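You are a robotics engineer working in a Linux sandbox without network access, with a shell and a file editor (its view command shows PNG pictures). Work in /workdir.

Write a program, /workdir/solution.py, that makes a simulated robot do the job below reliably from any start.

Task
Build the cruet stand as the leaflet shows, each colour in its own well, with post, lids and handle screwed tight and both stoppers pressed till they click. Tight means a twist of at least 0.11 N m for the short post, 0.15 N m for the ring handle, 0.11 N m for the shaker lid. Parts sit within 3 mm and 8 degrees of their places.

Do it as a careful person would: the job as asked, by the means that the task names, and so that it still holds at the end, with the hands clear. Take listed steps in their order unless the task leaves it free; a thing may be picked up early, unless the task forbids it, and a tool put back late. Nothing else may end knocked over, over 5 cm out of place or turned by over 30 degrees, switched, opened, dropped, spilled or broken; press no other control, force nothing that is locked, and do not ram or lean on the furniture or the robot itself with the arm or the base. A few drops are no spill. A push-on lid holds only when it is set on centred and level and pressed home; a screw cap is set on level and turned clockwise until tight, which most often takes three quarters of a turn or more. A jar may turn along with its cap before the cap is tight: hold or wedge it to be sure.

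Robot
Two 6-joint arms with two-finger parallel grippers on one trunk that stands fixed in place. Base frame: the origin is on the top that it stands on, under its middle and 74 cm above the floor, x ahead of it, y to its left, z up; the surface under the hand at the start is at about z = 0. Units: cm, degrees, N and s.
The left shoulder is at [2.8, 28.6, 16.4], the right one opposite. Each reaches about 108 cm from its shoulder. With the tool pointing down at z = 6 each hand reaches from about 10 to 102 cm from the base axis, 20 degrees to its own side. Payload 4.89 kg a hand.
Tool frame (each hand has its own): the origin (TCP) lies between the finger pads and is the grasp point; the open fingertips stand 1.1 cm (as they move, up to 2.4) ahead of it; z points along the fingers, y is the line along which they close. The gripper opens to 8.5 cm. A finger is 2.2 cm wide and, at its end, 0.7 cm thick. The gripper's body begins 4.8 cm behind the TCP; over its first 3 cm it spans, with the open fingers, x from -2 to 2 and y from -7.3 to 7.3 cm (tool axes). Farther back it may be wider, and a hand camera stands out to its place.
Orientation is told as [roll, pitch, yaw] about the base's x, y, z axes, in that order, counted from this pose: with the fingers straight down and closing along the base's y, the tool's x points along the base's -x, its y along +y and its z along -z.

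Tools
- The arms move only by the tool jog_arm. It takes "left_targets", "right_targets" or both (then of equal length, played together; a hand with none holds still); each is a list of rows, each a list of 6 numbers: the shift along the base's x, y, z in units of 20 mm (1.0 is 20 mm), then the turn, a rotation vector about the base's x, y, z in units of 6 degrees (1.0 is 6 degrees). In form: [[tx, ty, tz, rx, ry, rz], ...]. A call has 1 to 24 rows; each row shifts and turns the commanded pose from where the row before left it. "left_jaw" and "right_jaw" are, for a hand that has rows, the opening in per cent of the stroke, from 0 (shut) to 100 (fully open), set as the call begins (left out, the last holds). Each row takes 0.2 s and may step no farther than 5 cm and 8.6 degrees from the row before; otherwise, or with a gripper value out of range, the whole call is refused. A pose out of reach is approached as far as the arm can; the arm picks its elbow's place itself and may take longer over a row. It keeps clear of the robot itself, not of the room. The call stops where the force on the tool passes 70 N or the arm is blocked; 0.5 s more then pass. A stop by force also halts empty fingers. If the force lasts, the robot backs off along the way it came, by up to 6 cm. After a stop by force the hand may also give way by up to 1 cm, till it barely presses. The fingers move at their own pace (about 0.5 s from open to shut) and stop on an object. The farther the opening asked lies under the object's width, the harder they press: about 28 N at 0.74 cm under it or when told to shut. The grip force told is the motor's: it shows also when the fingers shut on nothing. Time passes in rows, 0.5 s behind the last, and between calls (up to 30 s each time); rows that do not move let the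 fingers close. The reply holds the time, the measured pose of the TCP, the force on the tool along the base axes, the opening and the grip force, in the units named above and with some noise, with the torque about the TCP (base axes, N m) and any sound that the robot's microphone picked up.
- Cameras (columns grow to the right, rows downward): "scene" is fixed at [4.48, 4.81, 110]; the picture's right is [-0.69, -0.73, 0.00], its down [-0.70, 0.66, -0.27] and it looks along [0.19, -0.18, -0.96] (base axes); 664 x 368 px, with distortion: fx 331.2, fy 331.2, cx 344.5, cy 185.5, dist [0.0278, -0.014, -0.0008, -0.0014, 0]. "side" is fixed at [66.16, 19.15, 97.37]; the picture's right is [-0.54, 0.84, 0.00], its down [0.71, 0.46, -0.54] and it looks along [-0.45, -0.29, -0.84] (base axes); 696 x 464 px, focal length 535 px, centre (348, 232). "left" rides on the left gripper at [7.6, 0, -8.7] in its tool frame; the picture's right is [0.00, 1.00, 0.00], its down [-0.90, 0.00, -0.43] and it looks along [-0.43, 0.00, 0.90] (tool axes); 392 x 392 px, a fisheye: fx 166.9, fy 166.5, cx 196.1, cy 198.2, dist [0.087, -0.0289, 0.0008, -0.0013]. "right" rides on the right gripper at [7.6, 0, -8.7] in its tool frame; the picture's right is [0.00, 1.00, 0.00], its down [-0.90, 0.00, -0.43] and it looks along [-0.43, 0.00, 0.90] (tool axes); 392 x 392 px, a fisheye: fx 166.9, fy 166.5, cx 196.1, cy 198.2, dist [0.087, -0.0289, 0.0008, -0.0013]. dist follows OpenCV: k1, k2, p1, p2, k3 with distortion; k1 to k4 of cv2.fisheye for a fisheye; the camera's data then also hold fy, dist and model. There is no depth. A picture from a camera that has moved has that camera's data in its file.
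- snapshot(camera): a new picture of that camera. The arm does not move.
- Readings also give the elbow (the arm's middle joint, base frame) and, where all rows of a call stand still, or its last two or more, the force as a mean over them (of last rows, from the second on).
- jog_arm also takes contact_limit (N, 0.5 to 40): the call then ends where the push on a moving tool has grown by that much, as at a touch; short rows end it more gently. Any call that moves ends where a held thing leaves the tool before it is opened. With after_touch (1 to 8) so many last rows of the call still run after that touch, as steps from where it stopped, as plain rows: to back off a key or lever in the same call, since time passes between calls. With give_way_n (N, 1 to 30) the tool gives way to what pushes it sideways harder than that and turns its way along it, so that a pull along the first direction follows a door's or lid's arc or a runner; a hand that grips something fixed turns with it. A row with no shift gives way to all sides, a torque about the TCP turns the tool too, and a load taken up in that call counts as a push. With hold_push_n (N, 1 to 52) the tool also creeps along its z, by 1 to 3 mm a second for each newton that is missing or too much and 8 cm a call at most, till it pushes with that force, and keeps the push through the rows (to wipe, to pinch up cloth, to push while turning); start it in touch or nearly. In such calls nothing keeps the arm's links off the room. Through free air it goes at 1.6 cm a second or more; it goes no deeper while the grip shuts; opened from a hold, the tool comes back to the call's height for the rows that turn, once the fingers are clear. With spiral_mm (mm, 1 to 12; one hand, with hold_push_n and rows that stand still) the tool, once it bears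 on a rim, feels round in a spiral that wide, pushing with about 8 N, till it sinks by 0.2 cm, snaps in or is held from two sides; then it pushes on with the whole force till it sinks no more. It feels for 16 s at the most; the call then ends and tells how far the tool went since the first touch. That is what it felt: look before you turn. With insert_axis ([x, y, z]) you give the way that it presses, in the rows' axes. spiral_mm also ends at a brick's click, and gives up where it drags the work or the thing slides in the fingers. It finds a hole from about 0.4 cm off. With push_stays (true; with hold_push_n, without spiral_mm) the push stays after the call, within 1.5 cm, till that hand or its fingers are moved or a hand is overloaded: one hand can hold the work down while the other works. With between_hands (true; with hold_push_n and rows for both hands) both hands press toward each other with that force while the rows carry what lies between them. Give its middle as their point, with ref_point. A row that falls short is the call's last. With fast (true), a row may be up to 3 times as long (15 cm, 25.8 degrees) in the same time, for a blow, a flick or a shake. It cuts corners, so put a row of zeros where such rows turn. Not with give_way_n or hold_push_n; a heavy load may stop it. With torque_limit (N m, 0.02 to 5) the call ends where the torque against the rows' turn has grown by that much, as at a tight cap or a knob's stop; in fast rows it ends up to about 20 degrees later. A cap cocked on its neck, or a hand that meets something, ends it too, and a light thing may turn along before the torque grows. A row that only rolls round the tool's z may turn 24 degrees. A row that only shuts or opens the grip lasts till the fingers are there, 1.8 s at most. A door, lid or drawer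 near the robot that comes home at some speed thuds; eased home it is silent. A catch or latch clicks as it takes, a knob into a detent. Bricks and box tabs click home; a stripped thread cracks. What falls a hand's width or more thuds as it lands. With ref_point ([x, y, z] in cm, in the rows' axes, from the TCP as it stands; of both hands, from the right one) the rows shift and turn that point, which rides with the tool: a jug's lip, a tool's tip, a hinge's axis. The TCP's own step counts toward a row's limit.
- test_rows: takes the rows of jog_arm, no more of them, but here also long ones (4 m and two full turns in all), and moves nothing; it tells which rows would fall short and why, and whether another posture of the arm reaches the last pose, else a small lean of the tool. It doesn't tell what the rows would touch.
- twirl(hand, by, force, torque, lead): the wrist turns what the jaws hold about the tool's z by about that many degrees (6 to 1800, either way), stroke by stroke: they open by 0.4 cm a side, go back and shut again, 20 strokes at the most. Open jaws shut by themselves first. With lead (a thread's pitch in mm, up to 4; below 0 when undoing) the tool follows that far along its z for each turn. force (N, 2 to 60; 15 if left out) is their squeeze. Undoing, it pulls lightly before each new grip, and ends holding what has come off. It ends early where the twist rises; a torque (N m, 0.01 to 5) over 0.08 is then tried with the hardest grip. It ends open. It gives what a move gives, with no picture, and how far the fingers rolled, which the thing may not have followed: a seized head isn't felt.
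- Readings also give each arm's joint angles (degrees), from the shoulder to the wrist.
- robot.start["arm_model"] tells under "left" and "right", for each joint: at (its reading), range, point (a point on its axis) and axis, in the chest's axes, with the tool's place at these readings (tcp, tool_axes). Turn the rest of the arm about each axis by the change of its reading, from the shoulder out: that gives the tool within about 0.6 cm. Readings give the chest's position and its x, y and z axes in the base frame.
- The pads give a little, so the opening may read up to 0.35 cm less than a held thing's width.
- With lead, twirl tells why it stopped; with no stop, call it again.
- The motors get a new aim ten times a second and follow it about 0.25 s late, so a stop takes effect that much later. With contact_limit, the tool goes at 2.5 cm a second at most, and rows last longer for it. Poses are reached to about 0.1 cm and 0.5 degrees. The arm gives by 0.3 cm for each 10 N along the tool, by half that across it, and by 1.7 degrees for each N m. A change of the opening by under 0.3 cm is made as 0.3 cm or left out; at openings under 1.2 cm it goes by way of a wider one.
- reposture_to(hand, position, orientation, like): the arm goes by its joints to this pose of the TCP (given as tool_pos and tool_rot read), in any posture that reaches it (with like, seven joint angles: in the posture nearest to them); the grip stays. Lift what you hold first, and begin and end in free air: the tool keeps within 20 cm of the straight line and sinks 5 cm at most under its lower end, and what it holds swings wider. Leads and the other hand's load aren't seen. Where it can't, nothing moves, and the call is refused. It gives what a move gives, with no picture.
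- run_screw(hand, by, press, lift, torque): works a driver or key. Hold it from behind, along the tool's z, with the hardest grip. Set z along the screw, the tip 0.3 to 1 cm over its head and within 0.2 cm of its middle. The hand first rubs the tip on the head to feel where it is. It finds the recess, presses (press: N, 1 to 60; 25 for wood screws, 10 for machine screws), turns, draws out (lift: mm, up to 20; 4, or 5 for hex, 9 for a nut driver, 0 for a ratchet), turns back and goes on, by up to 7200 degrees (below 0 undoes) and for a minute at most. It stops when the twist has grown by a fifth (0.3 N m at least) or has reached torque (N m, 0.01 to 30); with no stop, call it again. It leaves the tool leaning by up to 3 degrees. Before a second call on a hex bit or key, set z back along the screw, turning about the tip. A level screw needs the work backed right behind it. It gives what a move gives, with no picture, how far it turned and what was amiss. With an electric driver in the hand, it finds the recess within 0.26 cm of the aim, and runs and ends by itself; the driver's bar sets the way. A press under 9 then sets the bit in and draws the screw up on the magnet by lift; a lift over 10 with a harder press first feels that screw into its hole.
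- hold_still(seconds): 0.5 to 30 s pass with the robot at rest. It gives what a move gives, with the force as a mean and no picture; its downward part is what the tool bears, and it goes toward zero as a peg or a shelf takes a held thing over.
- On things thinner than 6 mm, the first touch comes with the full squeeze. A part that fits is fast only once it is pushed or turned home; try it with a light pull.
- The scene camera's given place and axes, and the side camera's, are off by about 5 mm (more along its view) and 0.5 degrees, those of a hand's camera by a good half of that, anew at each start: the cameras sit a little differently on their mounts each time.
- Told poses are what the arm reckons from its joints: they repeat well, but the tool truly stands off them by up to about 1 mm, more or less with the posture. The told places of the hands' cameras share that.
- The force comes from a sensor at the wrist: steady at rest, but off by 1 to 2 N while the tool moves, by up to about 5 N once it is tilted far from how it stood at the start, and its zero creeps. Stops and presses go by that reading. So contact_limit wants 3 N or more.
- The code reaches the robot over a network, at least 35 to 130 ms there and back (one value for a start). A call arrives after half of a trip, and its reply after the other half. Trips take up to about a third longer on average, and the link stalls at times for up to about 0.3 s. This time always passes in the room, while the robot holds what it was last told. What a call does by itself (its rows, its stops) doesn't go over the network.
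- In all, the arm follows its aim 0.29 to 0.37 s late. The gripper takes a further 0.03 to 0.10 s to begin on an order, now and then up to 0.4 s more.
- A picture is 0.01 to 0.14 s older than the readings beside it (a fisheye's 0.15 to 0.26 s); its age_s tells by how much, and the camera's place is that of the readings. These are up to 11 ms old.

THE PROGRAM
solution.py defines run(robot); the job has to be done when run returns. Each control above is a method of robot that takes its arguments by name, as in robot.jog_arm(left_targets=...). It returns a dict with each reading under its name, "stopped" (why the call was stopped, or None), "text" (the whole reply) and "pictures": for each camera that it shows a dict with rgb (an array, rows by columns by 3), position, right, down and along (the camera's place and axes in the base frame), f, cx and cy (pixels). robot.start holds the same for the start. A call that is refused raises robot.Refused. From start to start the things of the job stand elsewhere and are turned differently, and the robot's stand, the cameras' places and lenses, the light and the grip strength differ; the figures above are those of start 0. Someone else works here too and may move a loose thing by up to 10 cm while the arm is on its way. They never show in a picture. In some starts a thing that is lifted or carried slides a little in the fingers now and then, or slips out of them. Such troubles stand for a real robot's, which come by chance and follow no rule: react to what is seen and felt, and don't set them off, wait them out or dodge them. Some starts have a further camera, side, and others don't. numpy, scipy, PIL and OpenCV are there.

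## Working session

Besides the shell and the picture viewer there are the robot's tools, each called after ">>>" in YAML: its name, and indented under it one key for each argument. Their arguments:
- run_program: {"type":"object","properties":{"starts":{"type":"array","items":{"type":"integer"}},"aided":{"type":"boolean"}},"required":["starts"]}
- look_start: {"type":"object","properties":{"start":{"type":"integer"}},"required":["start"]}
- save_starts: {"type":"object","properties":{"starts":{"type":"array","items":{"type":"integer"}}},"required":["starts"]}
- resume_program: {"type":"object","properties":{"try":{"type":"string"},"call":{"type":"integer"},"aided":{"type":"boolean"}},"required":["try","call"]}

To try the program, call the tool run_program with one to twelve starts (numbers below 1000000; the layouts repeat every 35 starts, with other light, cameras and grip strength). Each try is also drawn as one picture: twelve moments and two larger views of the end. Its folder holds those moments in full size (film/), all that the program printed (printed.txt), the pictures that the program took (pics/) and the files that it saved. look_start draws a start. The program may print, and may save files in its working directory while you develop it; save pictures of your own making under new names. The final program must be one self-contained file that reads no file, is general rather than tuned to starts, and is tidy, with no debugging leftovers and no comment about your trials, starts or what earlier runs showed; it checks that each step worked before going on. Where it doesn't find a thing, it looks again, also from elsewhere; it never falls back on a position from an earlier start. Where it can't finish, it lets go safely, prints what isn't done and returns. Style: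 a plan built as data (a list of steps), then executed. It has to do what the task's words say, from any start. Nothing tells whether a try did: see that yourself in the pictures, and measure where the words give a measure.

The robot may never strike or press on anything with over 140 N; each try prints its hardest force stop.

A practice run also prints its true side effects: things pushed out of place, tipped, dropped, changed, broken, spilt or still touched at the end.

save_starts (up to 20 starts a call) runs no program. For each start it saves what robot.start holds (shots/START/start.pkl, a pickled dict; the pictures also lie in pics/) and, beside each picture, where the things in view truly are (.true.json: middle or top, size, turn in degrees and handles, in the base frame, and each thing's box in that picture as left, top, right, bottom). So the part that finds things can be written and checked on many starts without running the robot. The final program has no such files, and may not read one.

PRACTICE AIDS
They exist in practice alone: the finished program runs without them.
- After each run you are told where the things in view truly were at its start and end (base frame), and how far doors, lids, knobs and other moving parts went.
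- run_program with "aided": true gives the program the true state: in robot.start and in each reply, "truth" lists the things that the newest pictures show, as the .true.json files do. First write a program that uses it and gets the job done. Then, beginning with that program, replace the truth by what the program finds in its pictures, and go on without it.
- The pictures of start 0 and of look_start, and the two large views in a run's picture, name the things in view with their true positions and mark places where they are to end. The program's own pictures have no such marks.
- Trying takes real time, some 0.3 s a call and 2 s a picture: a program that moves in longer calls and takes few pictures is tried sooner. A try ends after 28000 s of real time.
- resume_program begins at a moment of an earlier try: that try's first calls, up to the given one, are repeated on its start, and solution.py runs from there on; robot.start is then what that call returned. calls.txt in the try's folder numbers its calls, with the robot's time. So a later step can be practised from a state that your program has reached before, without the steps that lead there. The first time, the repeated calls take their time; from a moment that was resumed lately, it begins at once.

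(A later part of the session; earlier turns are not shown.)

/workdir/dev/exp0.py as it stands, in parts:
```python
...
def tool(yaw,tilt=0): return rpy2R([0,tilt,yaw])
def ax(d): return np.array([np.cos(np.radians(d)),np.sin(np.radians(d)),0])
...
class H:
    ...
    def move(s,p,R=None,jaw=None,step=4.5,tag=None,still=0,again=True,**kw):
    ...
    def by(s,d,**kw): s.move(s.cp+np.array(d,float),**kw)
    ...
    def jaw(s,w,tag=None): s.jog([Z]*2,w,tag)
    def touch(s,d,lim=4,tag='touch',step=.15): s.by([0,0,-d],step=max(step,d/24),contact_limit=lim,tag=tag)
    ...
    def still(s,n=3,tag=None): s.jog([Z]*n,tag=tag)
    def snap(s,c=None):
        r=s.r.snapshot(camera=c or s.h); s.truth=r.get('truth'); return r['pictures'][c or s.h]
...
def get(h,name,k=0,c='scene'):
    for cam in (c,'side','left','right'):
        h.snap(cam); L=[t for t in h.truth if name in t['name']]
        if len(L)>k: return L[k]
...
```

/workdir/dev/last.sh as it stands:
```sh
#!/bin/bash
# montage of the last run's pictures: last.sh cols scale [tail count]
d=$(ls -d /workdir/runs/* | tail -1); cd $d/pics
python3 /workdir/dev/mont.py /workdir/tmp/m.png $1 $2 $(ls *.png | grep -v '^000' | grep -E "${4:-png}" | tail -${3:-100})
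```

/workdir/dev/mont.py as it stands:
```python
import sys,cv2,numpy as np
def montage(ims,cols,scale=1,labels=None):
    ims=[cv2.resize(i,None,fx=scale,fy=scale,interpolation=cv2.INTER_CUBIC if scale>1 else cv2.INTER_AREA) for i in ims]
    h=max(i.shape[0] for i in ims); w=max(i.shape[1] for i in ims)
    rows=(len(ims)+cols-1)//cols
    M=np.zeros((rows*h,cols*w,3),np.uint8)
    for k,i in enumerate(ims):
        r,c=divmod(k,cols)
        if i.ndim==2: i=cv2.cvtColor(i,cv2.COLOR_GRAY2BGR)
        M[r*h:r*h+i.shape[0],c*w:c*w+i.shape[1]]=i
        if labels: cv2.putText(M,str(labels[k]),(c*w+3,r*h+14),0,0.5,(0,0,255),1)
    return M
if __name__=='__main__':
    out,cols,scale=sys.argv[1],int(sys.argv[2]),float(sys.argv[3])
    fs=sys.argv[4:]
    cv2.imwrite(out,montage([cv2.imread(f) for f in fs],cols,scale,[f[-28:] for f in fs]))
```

>>> resume_program:
  try: "018_start0"
  call: 429
  aided: true

```text
start 0: the program ran to its end; ended at 484 s after 62 calls; force stops 0; side effects: none; picture: runs/019_start0/film.png
truly, at the start (base frame, cm): cruet stand foot middle [32.1, -7.8, 1.6], turned -88.0 degrees; guard plate middle [33.3, -38.1, 0.9], turned 91.0 degrees; oil cruet middle [26.3, -52.3, 5.9], turned -41.0 degrees; vinegar cruet middle [18.0, 11.3, 5.9], turned -11.0 degrees; salt shaker middle [43.6, -21.8, 3.5], turned 21.0 degrees; pepper shaker middle [49.0, 5.9, 3.5], turned -46.0 degrees; toothpick cup middle [11.5, -24.4, 3.1], turned -57.0 degrees; short post middle [19.1, -9.9, 0.9], turned -156.0 degrees; ring handle middle [34.3, 7.9, 0.6], turned 60.0 degrees; shaker lid middle [42.2, -6.1, 0.9], turned 79.0 degrees; shaker lid middle [42.7, 1.4, 0.9], turned -152.0 degrees; cruet stopper middle [47.8, -6.2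, 1.3], turned -176.0 degrees; cruet stopper middle [18.7, 2.6, 1.3], turned 33.0 degrees; leaflet middle [64.4, -3.1, 13.3], turned -87.0 degrees; parts block middle [43.0, 18.5, 1.2], turned -90.0 degrees
truly, at the end (base frame, cm): cruet stand foot middle [32.0, -7.8, 1.6], turned -88.0 degrees; guard plate middle [32.0, -7.9, 5.5], turned -88.0 degrees; oil cruet middle [34.0, -2.6, 7.1], turned -41.0 degrees; vinegar cruet middle [34.5, -13.0, 7.1], turned -11.0 degrees; salt shaker middle [28.4, -4.8, 4.7], turned 23.0 degrees; pepper shaker middle [28.6, -11.2, 4.7], turned -44.0 degrees; toothpick cup middle [36.0, -7.7, 4.3], turned -55.0 degrees; short post middle [32.0, -7.8, 4.7], turned -37.0 degrees; ring handle middle [34.3, 7.9, 0.6], turned 60.0 degrees; shaker lid middle [42.2, -6.1, 0.9], turned 79.0 degrees; shaker lid middle [42.7, 1.4, 0.9], turned -152.0 degrees; cruet stopper middle [47.8, -6.2, 1.3], turned -176.0 degrees; cruet stopper middle [18.7, 2.6, 1.3], turned 33.0 degrees; leaflet middle [64.4, -3.1, 13.3], turned -87.0 degrees; parts block middle [43.0, 18.5, 1.2], turned -90.0 degrees
r [18.7, 2.6, 1.3] 33.0 90 [0.0, 2.5]
press [34.36, -13.07, 15.41] [-0.2, 0.2, -90.0] F [-0.2, 0.1, 0.5] T [-0.03, -0.01, 0.02] w 0.0 22.8 q7 -39.8 
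     stopper [47.8, -6.2, 1.3] -176.0 90 [0.0, 2.5]
     stopper [18.7, 2.6, 1.3] 33.0 90 [0.0, 2.5]
press [34.36, -13.08, 15.41] [-0.1, 0.1, -90.0] F [-0.7, 0.8, 4.9] T [-0.07, 0.01, 0.02] w 0.0 17.7 q7 -39.8 
     stopper [47.8, -6.2, 1.3] -176.0 90 [0.0, 2.5]
     stopper [18.7, 2.6, 1.3] 33.0 90 [0.0, 2.5]
press [34.36, -13.1, 15.41] [-0.1, 0.1, -90.0] F [-0.9, 1.4, 7.3] T [-0.06, 0.03, 0.03] w 0.0 17.8 q7 -39.8 
     stopper [47.8, -6.2, 1.3] -176.0 90 [0.0, 2.5]
     stopper [18.7, 2.6, 1.3] 33.0 90 [0.0, 2.5]
press [34.37, -13.11, 15.41] [-0.1, 0.2, -90.0] F [-1.6, 2.1, 11.5] T [0.02, 0.02, 0.01] w 0.0 17.7 q7 -39.8 
     stopper [47.8, -6.2, 1.3] -176.0 90 [0.0, 2.5]
     stopper [18.7, 2.6, 1.3] 33.0 90 [0.0, 2.5]
press [34.39, -13.14, 15.4] [-0.1, 0.2, -90.0] F [-2.1, 2.8, 13.9] T [0.04, 0.01, 0.02] w 0.0 17.7 q7 -39.8 
     stopper [47.8, -6.2, 1.3] -176.0 90 [0.0, 2.5]
     stopper [18.7, 2.6, 1.3] 33.0 90 [0.0, 2.5]
press [34.35, -13.1, 15.39] [0.0, 0.1, -90.0] F [-1.5, 2.9, 18.1] T [-0.02, 0.03, 0.03] w 0.0 17.8 q7 -39.8 
     stopper [47.8, -6.2, 1.3] -176.0 90 [0.0, 2.5]
     stopper [18.7, 2.6, 1.3] 33.0 90 [0.0, 2.5]
press [34.37, -13.13, 15.4] [0.0, 0.1, -90.0] F [-2.5, 3.8, 20.7] T [0.06, 0.08, 0.04] w 0.0 17.9 q7 -39.7 
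     stopper [47.8, -6.2, 1.3] -176.0 90 [0.0, 2.5]
     stopper [18.7, 2.6, 1.3] 33.0 90 [0.0, 2.5]
press [34.4, -13.15, 15.4] [0.0, 0.2, -90.0] F [-3.1, 4.8, 25.0] T [0.12, 0.12, 0.03] w 0.0 17.0 q7 -39.7 
     stopper [47.8, -6.2, 1.3] -176.0 90 [0.0, 2.5]
     stopper [18.7, 2.6, 1.3] 33.0 90 [0.0, 2.5]
press [34.36, -13.11, 15.39] [0.0, 0.1, -90.0] F [-3.1, 4.7, 27.2] T [0.07, 0.08, 0.02] w 0.0 17.8 q7 -39.7 
     stopper [47.8, -6.2, 1.3] -176.0 90 [0.0, 2.5]
     stopper [18.7, 2.6, 1.3] 33.0 90 [0.0, 2.5]
press [34.4, -13.15, 15.4] [0.0, 0.2, -90.0] F [-3.8, 6.0, 31.8] T [0.14, 0.13, 0.03] w 0.0 18.2 q7 -39.7 
     stopper [47.8, -6.2, 1.3] -176.0 90 [0.0, 2.5]
     stopper [18.7, 2.6, 1.3] 33.0 90 [0.0, 2.5]
press [34.37, -13.12, 15.39] [0.1, 0.1, -90.0] F [-3.8, 5.8, 33.6] T [0.11, 0.13, 0.02] w 0.0 18.3 q7 -39.7 
     stopper [47.8, -6.2, 1.3] -176.0 90 [0.0, 2.5]
     stopper [18.7, 2.6, 1.3] 33.0 90 [0.0, 2.5]
    ar cruet [34.5, -13.0, 7.1] -11.0 0 [1.2, 13.0]
     stopper [47.8, -6.2, 1.3] -176.0 90 [0.0, 2.5]
     stopper [18.7, 2.6, 1.3] 33.0 90 [0.0, 2.5]
```

```bash
cd /workdir; head -20 runs/019_start0/printed.txt | cut -c1-330; dev/last.sh 4 0.9 8 left
```

```text
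SHORT [16.9  1.4  4.1] [16.88, 1.37, 10.7] [0.2, 44.9, -146.8] F [2.1, 1.1, 0.8] T [-0.21, 0.3, 0.04] w 3.96 0.2 q7 -60.9 left hand out of reach, approached as far as the arm can: row 1 (row 1: the arm would meet the robot's body; short by 3.3 cm and 0.0 degrees)
down [16.88, 1.37, 10.7] [0.2, 44.9, -146.8] F [2.1, 1.1, 1.1] T [-0.21, 0.34, 0.04] w 3.96 0.0 q7 -60.9 left hand out of reach, approached as far as the arm can: row 1 (row 1: the arm would meet the robot's body; short by 0.3 cm and 0.0 degrees)
grip [16.88, 1.37, 10.7] [0.2, 44.9, -146.8] F [2.1, 1.0, 1.0] T [-0.22, 0.33, 0.05] w 0.0 22.9 q7 -60.9 
cork tip in tool [-3.94592533 -0.05973842  9.40872733]
over [37.67, -4.16, 17.4] [-0.4, -44.8, -110.2] F [-0.2, -0.6, -1.4] T [-0.03, -0.04, 0.06] w 0.0 22.8 q7 -86.9 
    ar cruet [34.4, -13.0, 7.1] -11.0 0 [1.2, 13.0]
     stopper [47.8, -6.2, 1.3] -176.0 90 [0.0, 2.5]
     stopper [18.7, 2.6, 1.3] 33.0 90 [0.0, 2.5]
in [37.68, -4.2, 14.81] [-0.4, -44.8, -110.2] F [-0.3, -0.6, -1.2] T [-0.03, -0.02, 0.07] w 0.0 22.6 q7 -86.9 
    ar cruet [34.4, -13.0, 7.1] -11.0 0 [1.2, 13.0]
     stopper [47.8, -6.2, 1.3] -176.0 90 [0.0, 2.5]
     stopper [18.7, 2.6, 1.3] 33.0 90 [0.0, 2.5]
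open [37.68, -4.2, 14.81] [-0.4, -44.8, -110.2] F [-0.1, -0.7, -1.2] T [-0.02, -0.03, 0.04] w 3.8 0.0 q7 -86.9 
    ar cruet [34.4, -13.0, 7.1] -11.0 0 [1.2, 13.0]
     stopper [47.8, -6.2, 1.3] -176.0 90 [0.0, 2.5]
     stopper [18.7, 2.6, 1.3] 33.0 90 [0.0, 2.5]
top [34.36, -13.05, 16.03] [-0.2, 0.2, -90.0] F [0.1, 0.6, -0.1] T [-0.07, 0.04, 0.01] w 0.0 22.7 q7 -39.8 
     stopper [47.8, -6.2, 1.3] -176.0 90 [0.0, 2.5]
     stopper [18.7, 2.6, 1.3] 33.0 90 [0.0, 2.5]
press [34.37, -13.06, 15.82] [-0.2, 0.2, -90.0] F [-0.1, 0.5, 0.3] T [-0.08, 0.0, 0.02] w 0.0 22.6 q7 -39.8 
```

View /workdir/tmp/m.png

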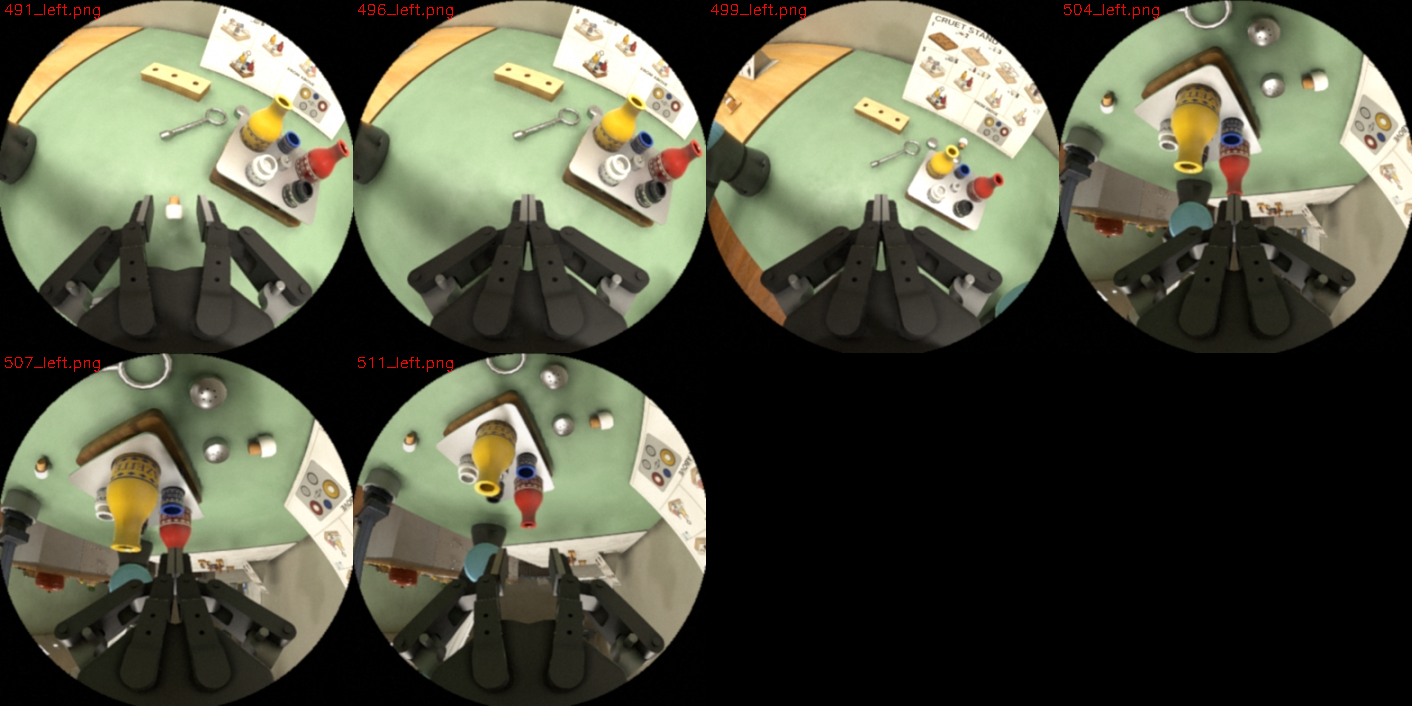

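```bash
cd /workdir; cat dev/exp0.py > solution.py; cat >> solution.py <<'E'
def run(robot):
    L=H(robot,'left'); R=H(robot,'right')
    h=L
    def sh():
        h.snap('side'); print('   ',[(x['centre'],x['tilt']) for x in h.truth if 'stopper' in x['name'] and x['centre'][2]>5 or 'vinegar' in x['name']])
    h.snap('scene'); t=[x for x in h.truth if 'stopper' in x['name'] and x['centre'][0]<25][0]
    c=ax(t['yaw']); P=np.array(t['centre']); P[2]=1.25
    T=tool(t['yaw'],0); p=P-0.95*c; p[2]=2.39+.3
    h.move([p[0],p[1],25],T,jaw=4.0); h.move(p+UP*3,still=2); h.snap()
    h.move(p,tag='down'); h.jaw(0,'grip'); h.still(); h.snap()
    g=np.linalg.inv(h.R)@(P+1.65*c-h.p); print('cork tip in tool',g)
    h.by([0,0,20]); h.snap()
    v=get(h,'vinegar'); m=np.array([*v['centre'][:2],13.0])
    T2=tool(100,90)
    h.move([30,5,25],tool(100,0)); h.move([30,0,25],T2,tag='turned'); h.move(m+UP*6-T2@g,T2); h.move(m+UP*.5-T2@g,still=3,tag='over'); h.snap(); sh()
    h.touch(2.5,tag='in'); h.snap(); sh()
    h.jaw(3.8,'open'); h.by([0,0,6],still=2); h.snap(); sh()
    h.move([m[0],m[1],25]); h.move([m[0],m[1],22],tool(100),jaw=0); h.move([m[0],m[1],19.0]); h.touch(3,tag='top'); sh()
    for i in range(12):
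        h.by([0,0,-.2],again=False,contact_limit=40); print(h.p[2],h.F[2],[l for l in h.last['text'].split('\n') if not l.startswith(('left','right','chest','clock'))]); sh()
        if h.F[2]>40: break
    h.by([0,0,8]); sh()
E
```

```text
(no output)
```

>>> resume_program:
  try: "018_start0"
  call: 429
  aided: true

```text
start 0: the program ran to its end; ended at 479 s after 57 calls; force stops 1, the hardest at 83 N; side effects: none; picture: runs/020_start0/film.png
truly, at the start (base frame, cm): cruet stand foot middle [32.1, -7.8, 1.6], turned -88.0 degrees; guard plate middle [33.3, -38.1, 0.9], turned 91.0 degrees; oil cruet middle [26.3, -52.3, 5.9], turned -41.0 degrees; vinegar cruet middle [18.0, 11.3, 5.9], turned -11.0 degrees; salt shaker middle [43.6, -21.8, 3.5], turned 21.0 degrees; pepper shaker middle [49.0, 5.9, 3.5], turned -46.0 degrees; toothpick cup middle [11.5, -24.4, 3.1], turned -57.0 degrees; short post middle [19.1, -9.9, 0.9], turned -156.0 degrees; ring handle middle [34.3, 7.9, 0.6], turned 60.0 degrees; shaker lid middle [42.2, -6.1, 0.9], turned 79.0 degrees; shaker lid middle [42.7, 1.4, 0.9], turned -152.0 degrees; cruet stopper middle [47.8, -6.2, 1.3], turned -176.0 degrees; cruet stopper middle [18.7, 2.6, 1.3], turned 33.0 degrees; leaflet middle [64.4, -3.1, 13.3], turned -87.0 degrees; parts block middle [43.0, 18.5, 1.2], turned -90.0 degrees
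truly, at the end (base frame, cm): cruet stand foot middle [32.0, -7.8, 1.6], turned -88.0 degrees; guard plate middle [32.0, -7.8, 5.5], turned -88.0 degrees; oil cruet middle [34.0, -2.6, 7.1], turned -41.0 degrees; vinegar cruet middle [34.5, -13.0, 7.1], turned -11.0 degrees; salt shaker middle [28.4, -4.8, 4.7], turned 23.0 degrees; pepper shaker middle [28.6, -11.2, 4.7], turned -44.0 degrees; toothpick cup middle [36.0, -7.7, 4.3], turned -55.0 degrees; short post middle [32.0, -7.8, 4.7], turned -37.0 degrees; ring handle middle [34.3, 7.9, 0.6], turned 60.0 degrees; shaker lid middle [42.2, -6.1, 0.9], turned 79.0 degrees; shaker lid middle [42.7, 1.4, 0.9], turned -152.0 degrees; cruet stopper middle [47.8, -6.2, 1.3], turned -176.0 degrees; cruet stopper middle [30.5, -54.9, 1.3], turned 66.0 degrees; leaflet middle [64.4, -3.1, 13.3], turned -87.0 degrees; parts block middle [43.0, 18.5, 1.2], turned -90.0 degrees
, 0.09, 24.95] [-15.0, 88.1, 84.7] F [1.0, -0.3, -2.4] T [-0.33, -0.12, -0.05] w 2.48 28.3 q7 175.0 left hand out of reach, approached as far as the arm can: row 1 (row 1: joint 6 at its end (1 is at the shoulder); short by 0.2 cm and 4.0 degrees)
SHORT [ 34.1 -11.6  21.7] [33.86, -10.55, 21.94] [-39.1, 87.2, 60.4] F [1.5, -0.3, -2.7] T [-0.34, -0.12, -0.12] w 2.48 27.9 q7 175.5 left hand out of reach, approached as far as the arm can: row 1 (row 1: joint 6 at its end (1 is at the shoulder); short by 1.1 cm and 3.0 degrees)
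over [33.91, -11.17, 17.95] [-45.3, 86.2, 54.2] F [-19.5, -1.4, 92.0] T [-0.19, -0.1, -0.01] w 2.48 27.8 q7 174.0 stops so far: 1, the hardest at 83 N | stopped in row 4 (left hand): the force on the tool passed its limit at 83 N (the readings are from after the stop)
    [([34.4, -13.0, 7.1], 0), ([34.3, -12.6, 16.8], 4)]
in [34.02, -11.23, 17.88] [-43.7, 86.1, 55.8] F [1.2, -1.6, -0.8] T [-0.21, -0.1, -0.07] w 2.48 28.0 q7 174.0 stops so far: 1, the hardest at 83 N | stopped in row 1 (left hand): the force on the tool changed by as much as was asked
    [([34.4, -13.0, 7.1], 0), ([34.3, -12.6, 16.8], 4)]
open [34.01, -11.22, 17.9] [-43.5, 86.3, 56.1] F [1.0, -0.6, -0.2] T [-0.16, -0.07, -0.04] w 3.84 0.1 q7 174.3 stops so far: 1, the hardest at 83 N
    [([34.4, -13.0, 7.1], 0)]
top [34.41, -12.96, 16.09] [0.0, 0.4, 100.2] F [0.0, 0.1, 0.0] T [-0.01, 0.01, 0.01] w 0.0 20.8 q7 150.3 stops so far: 1, the hardest at 83 N
    [([34.4, -13.0, 7.1], 0)]
15.88 0.3 ['stops so far: 1, the hardest at 83 N']
    [([34.4, -13.0, 7.1], 0)]
15.65 0.3 ['stops so far: 1, the hardest at 83 N']
    [([34.4, -13.0, 7.1], 0)]
15.45 0.2 ['stops so far: 1, the hardest at 83 N']
    [([34.4, -13.0, 7.1], 0)]
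15.4 3.4 ['stops so far: 1, the hardest at 83 N']
    [([34.4, -13.0, 7.1], 0)]
15.4 6.8 ['stops so far: 1, the hardest at 83 N']
    [([34.4, -13.0, 7.1], 0)]
15.4 11.4 ['stops so far: 1, the hardest at 83 N']
    [([34.4, -13.0, 7.1], 0)]
15.39 16.0 ['stops so far: 1, the hardest at 83 N']
    [([34.4, -13.0, 7.1], 0)]
15.39 20.1 ['stops so far: 1, the hardest at 83 N']
    [([34.4, -13.0, 7.1], 0)]
15.39 24.8 ['stops so far: 1, the hardest at 83 N']
    [([34.4, -13.0, 7.1], 0)]
15.39 28.7 ['stops so far: 1, the hardest at 83 N']
    [([34.4, -13.0, 7.1], 0)]
15.39 33.0 ['stops so far: 1, the hardest at 83 N']
    [([34.5, -13.0, 7.1], 0)]
15.39 37.6 ['stops so far: 1, the hardest at 83 N']
    [([34.5, -13.0, 7.1], 0)]
    [([34.5, -13.0, 7.1], 0)]
```

```bash
cd /workdir; head -14 runs/020_start0/printed.txt | cut -c1-330; dev/last.sh 3 1 8 left
```

```text
down [17.82, 2.02, 2.71] [0.1, 0.1, 33.2] F [0.0, 0.2, 0.7] T [-0.03, 0.03, 0.01] w 3.96 0.0 q7 87.9 
grip [17.82, 2.02, 2.72] [0.0, 0.1, 33.2] F [0.0, 0.3, 0.6] T [-0.03, 0.02, 0.01] w 2.48 27.9 q7 87.9 
cork tip in tool [-2.7010151  -0.01321695  1.46526724]
turned [30.02, 0.1, 24.96] [-16.1, 88.2, 83.6] F [1.4, -0.1, -2.6] T [-0.36, -0.12, -0.08] w 2.48 27.8 q7 175.1 
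turned [30.01, 0.09, 24.95] [-15.0, 88.1, 84.7] F [1.0, -0.3, -2.4] T [-0.33, -0.12, -0.05] w 2.48 28.3 q7 175.0 left hand out of reach, approached as far as the arm can: row 1 (row 1: joint 6 at its end (1 is at the shoulder); short by 0.2 cm and 4.0 degrees)
SHORT [30  0 25] [30.01, 0.09, 24.95] [-15.0, 88.1, 84.7] F [1.0, -0.3, -2.4] T [-0.33, -0.12, -0.05] w 2.48 28.3 q7 175.0 left hand out of reach, approached as far as the arm can: row 1 (row 1: joint 6 at its end (1 is at the shoulder); short by 0.2 cm and 4.0 degrees)
SHORT [ 34.1 -11.6  21.7] [33.86, -10.55, 21.94] [-39.1, 87.2, 60.4] F [1.5, -0.3, -2.7] T [-0.34, -0.12, -0.12] w 2.48 27.9 q7 175.5 left hand out of reach, approached as far as the arm can: row 1 (row 1: joint 6 at its end (1 is at the shoulder); short by 1.1 cm and 3.0 degrees)
over [33.91, -11.17, 17.95] [-45.3, 86.2, 54.2] F [-19.5, -1.4, 92.0] T [-0.19, -0.1, -0.01] w 2.48 27.8 q7 174.0 stops so far: 1, the hardest at 83 N | stopped in row 4 (left hand): the force on the tool passed its limit at 83 N (the readings are from after the stop)
    [([34.4, -13.0, 7.1], 0), ([34.3, -12.6, 16.8], 4)]
in [34.02, -11.23, 17.88] [-43.7, 86.1, 55.8] F [1.2, -1.6, -0.8] T [-0.21, -0.1, -0.07] w 2.48 28.0 q7 174.0 stops so far: 1, the hardest at 83 N | stopped in row 1 (left hand): the force on the tool changed by as much as was asked
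    [([34.4, -13.0, 7.1], 0), ([34.3, -12.6, 16.8], 4)]
open [34.01, -11.22, 17.9] [-43.5, 86.3, 56.1] F [1.0, -0.6, -0.2] T [-0.16, -0.07, -0.04] w 3.84 0.1 q7 174.3 stops so far: 1, the hardest at 83 N
    [([34.4, -13.0, 7.1], 0)]
top [34.41, -12.96, 16.09] [0.0, 0.4, 100.2] F [0.0, 0.1, 0.0] T [-0.01, 0.01, 0.01] w 0.0 20.8 q7 150.3 stops so far: 1, the hardest at 83 N
```

View /workdir/tmp/m.png

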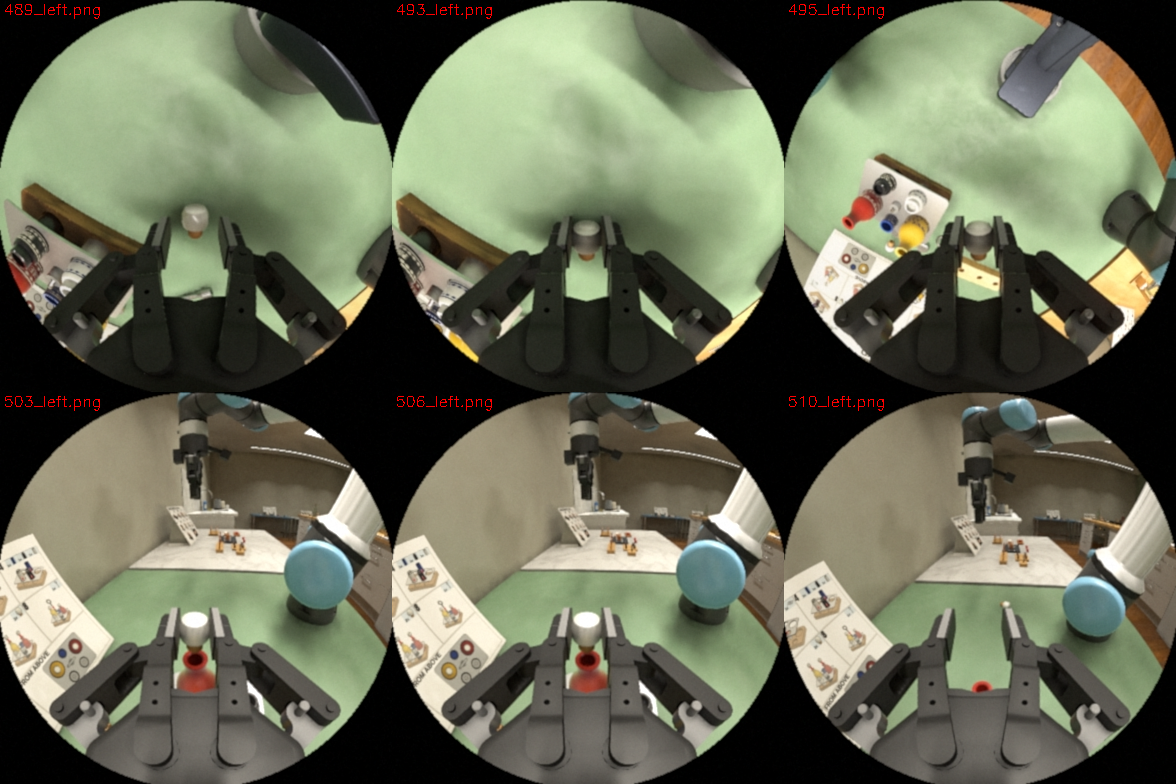

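```bash
cd /workdir; python3 - <<'E'
import pickle,numpy as np,pprint
S=pickle.load(open('shots/0/start.pkl','rb'))
print(S.keys()); pprint.pprint(S['arm_model'],width=200)
for s in range(0,40,3):
    S=pickle.load(open(f'shots/{s}/start.pkl','rb'))
    m=S['arm_model']
    j=m['left']['joints'] if isinstance(m['left'],dict) else m['left']
    k=m['right']['joints']
    print(s,S['chest position'],j[0]['point'],k[0]['point'],S['left_tool_pos'],S['left_tool_rot'],S['right_tool_pos'],S['right_tool_rot'],np.round(S['pictures']['scene']['position'],1),list(S['pictures']))
E
```

```text
dict_keys(['stopped', 'text', 'clock', 'left_tool_pos', 'left_tool_rot', 'left_wrist_force', 'left_wrist_torque', 'left_width', 'left_grip_force', 'left_joint angles', 'left_elbow', 'right_tool_pos', 'right_tool_rot', 'right_wrist_force', 'right_wrist_torque', 'right_width', 'right_grip_force', 'right_joint angles', 'right_elbow', 'chest position', 'chest axes', 'pictures', 'arm_model'])
{'left': {'at': [13.32, 19.89, 0.0, 80.12, 99.99, 89.89, 13.32],
          'axis': [[0.0, 0.0, -1.0], [0.2304, 0.9731, 0.0], [0.0, 0.0, 0.0], [0.2304, 0.9731, 0.0], [-0.2304, -0.9731, 0.0], [0.9731, -0.2304, -0.0004], [0.0009, 0.0018, 1.0]],
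          'point': [[6.0, 42.0, 0.0], [2.82, 28.57, 0.0], [2.82, 28.57, 0.0], [19.91, 37.99, 39.97], [57.48, 29.09, 33.15], [54.55, 16.73, 33.15], [64.27, 14.41, 23.14]],
          'range': [[-170.0, 170.0], [-95.0, 112.0], [0.0, 0.0], [2.0, 164.0], [-66.0, 273.0], [-170.0, 170.0], [-175.0, 175.0]],
          'slides': [False, False, False, False, False, False, False],
          'tcp': [64.26, 14.39, 8.94],
          'tool_axes': [[-1.0, 0.0, 0.0009], [0.0, 1.0, -0.0018], [-0.0009, -0.0018, -1.0]]},
 'right': {'at': [-3.52, -1.73, 0.0, 91.54, 89.77, 89.99, -3.5],
           'axis': [[0.0, 0.0, 1.0], [0.0614, 0.9981, 0.0], [0.0, 0.0, 0.0], [0.0614, 0.9981, 0.0], [-0.0614, -0.9981, 0.0], [-0.9981, 0.0614, 0.0008], [-0.0008, 0.0002, -1.0]],
           'point': [[6.0, -42.0, 0.0], [6.85, -28.23, 0.0], [6.85, -28.23, 0.0], [4.77, -41.22, 42.48], [43.89, -43.63, 42.61], [44.67, -30.96, 42.61], [54.65, -31.57, 32.6]],
           'range': [[-170.0, 170.0], [-95.0, 112.0], [0.0, 0.0], [2.0, 164.0], [-66.0, 273.0], [-170.0, 170.0], [-175.0, 175.0]],
           'slides': [False, False, False, False, False, False, False],
           'tcp': [54.63, -31.57, 18.4],
           'tool_axes': [[-1.0, 0.0004, 0.0008], [0.0004, 1.0, 0.0002], [-0.0008, 0.0002, -1.0]]}}Traceback (most recent call last):
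  File "<stdin>", line 7, in <module>
KeyError: 'joints'
```

```bash
cd /workdir; python3 - <<'E'
import pickle,numpy as np,pprint
for s in range(0,40,3):
    S=pickle.load(open(f'shots/{s}/start.pkl','rb'))
    m=S['arm_model']
    j=m['left']['point'];k=m['right']['point']
    print(s,S['chest position'],j[0],k[0],S['left_tool_pos'],S['left_tool_rot'],S['right_tool_pos'],S['right_tool_rot'],np.round(S['pictures']['scene']['position'],1),list(S['pictures']))
E
python3 dev/mont.py tmp/m.png 3 0.66 shots/{1,2,5,6,9,22}/pics/*side.png
```

```text
0 [-0.01, 0.01, 16.4] [6.0, 42.0, 0.0] [6.0, -42.0, 0.0] [64.27, 14.38, 25.35] [-0.1, 0.0, 0.0] [54.64, -31.57, 34.78] [0.0, 0.0, 0.0] [  4.5   4.8 110. ] ['scene', 'right', 'left', 'side']
3 [-0.01, -0.0, 16.39] [6.0, 42.0, 0.0] [6.0, -42.0, 0.0] [52.04, 20.98, 30.24] [0.0, 0.0, 0.0] [60.64, -36.82, 33.96] [-0.1, 0.0, 0.0] [ 26.3  -7.9 117.2] ['scene', 'right', 'left', 'side']
6 [-0.0, 0.0, 16.39] [6.0, 42.0, 0.0] [6.0, -42.0, 0.0] [46.53, 39.58, 31.88] [0.0, 0.0, 0.0] [55.29, -9.58, 26.26] [0.1, 0.0, 0.0] [-13.1  13.2 108.3] ['scene', 'right', 'left', 'side']
9 [-0.02, 0.0, 16.41] [6.0, 42.0, 0.0] [6.0, -42.0, 0.0] [58.35, 51.6, 34.78] [0.0, 0.0, 0.0] [55.95, -4.09, 34.28] [0.0, 0.0, 0.1] [ 29.8   3.7 119.8] ['scene', 'right', 'left', 'side']
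12 [-0.01, -0.02, 16.39] [6.0, 42.0, 0.0] [6.0, -42.0, 0.0] [49.77, 37.07, 24.9] [0.0, 0.0, 0.0] [58.6, -14.12, 29.76] [0.1, 0.0, 0.0] [ -9.7  -3.3 112.1] ['scene', 'right', 'left', 'side']
15 [0.01, 0.0, 16.39] [6.0, 42.0, 0.0] [6.0, -42.0, 0.0] [66.16, 25.94, 24.53] [0.0, 0.0, 0.0] [69.15, -35.92, 26.87] [-0.1, -0.1, 0.0] [ 32.2  19.2 120.5] ['scene', 'right', 'left', 'side']
18 [0.0, 0.01, 16.4] [6.0, 42.0, 0.0] [6.0, -42.0, 0.0] [50.93, 23.46, 25.83] [0.0, 0.1, 0.0] [53.81, -15.72, 30.31] [0.1, -0.1, 0.0] [  3.4 -15.2 112.9] ['scene', 'right', 'left', 'side']
21 [0.0, 0.01, 16.4] [6.0, 42.0, 0.0] [6.0, -42.0, 0.0] [58.12, 34.78, 28.69] [0.0, 0.0, 0.0] [53.54, -16.74, 28.95] [0.0, 0.0, 0.0] [  0.4  -4.  110.4] ['scene', 'right', 'left', 'side']
24 [0.01, 0.01, 16.39] [6.0, 42.0, 0.0] [6.0, -42.0, 0.0] [58.63, 51.63, 27.82] [0.0, 0.0, 0.1] [55.86, -4.97, 24.71] [0.0, 0.0, 0.0] [ 29.1  15.2 114.7] ['scene', 'right', 'left', 'side']
27 [0.02, -0.01, 16.41] [6.0, 42.0, 0.0] [6.0, -42.0, 0.0] [54.2, 14.43, 31.3] [-0.1, 0.0, 0.0] [65.34, -28.18, 27.23] [0.0, -0.1, 0.0] [  6.2  14.1 108.7] ['scene', 'right', 'left', 'side']
30 [-0.01, 0.0, 16.4] [6.0, 42.0, 0.0] [6.0, -42.0, 0.0] [54.23, 53.95, 31.55] [0.0, 0.1, 0.0] [55.3, -9.58, 33.52] [0.0, -0.1, 0.0] [ 15.4  -5.6 112.7] ['scene', 'right', 'left', 'side']
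33 [-0.0, 0.01, 16.4] [6.0, 42.0, 0.0] [6.0, -42.0, 0.0] [49.53, 49.02, 32.69] [0.0, 0.0, 0.0] [55.81, -5.65, 29.77] [0.1, 0.0, 0.0] [ 11.4  42.5 108.2] ['scene', 'right', 'left', 'side']
36 [0.0, -0.02, 16.42] [6.0, 42.0, 0.0] [6.0, -42.0, 0.0] [65.78, 27.52, 30.12] [-0.1, 0.0, -0.1] [57.86, -36.69, 34.78] [0.0, 0.0, 0.0] [ 14.2 -25.2 112.2] ['scene', 'right', 'left', 'side']
39 [0.01, -0.0, 16.4] [6.0, 42.0, 0.0] [6.0, -42.0, 0.0] [55.62, 7.42, 29.2] [0.0, -0.1, 0.0] [65.32, -28.22, 27.2] [0.0, 0.0, 0.0] [ -5.4  -8.8 109.6] ['scene', 'right', 'left', 'side']
```

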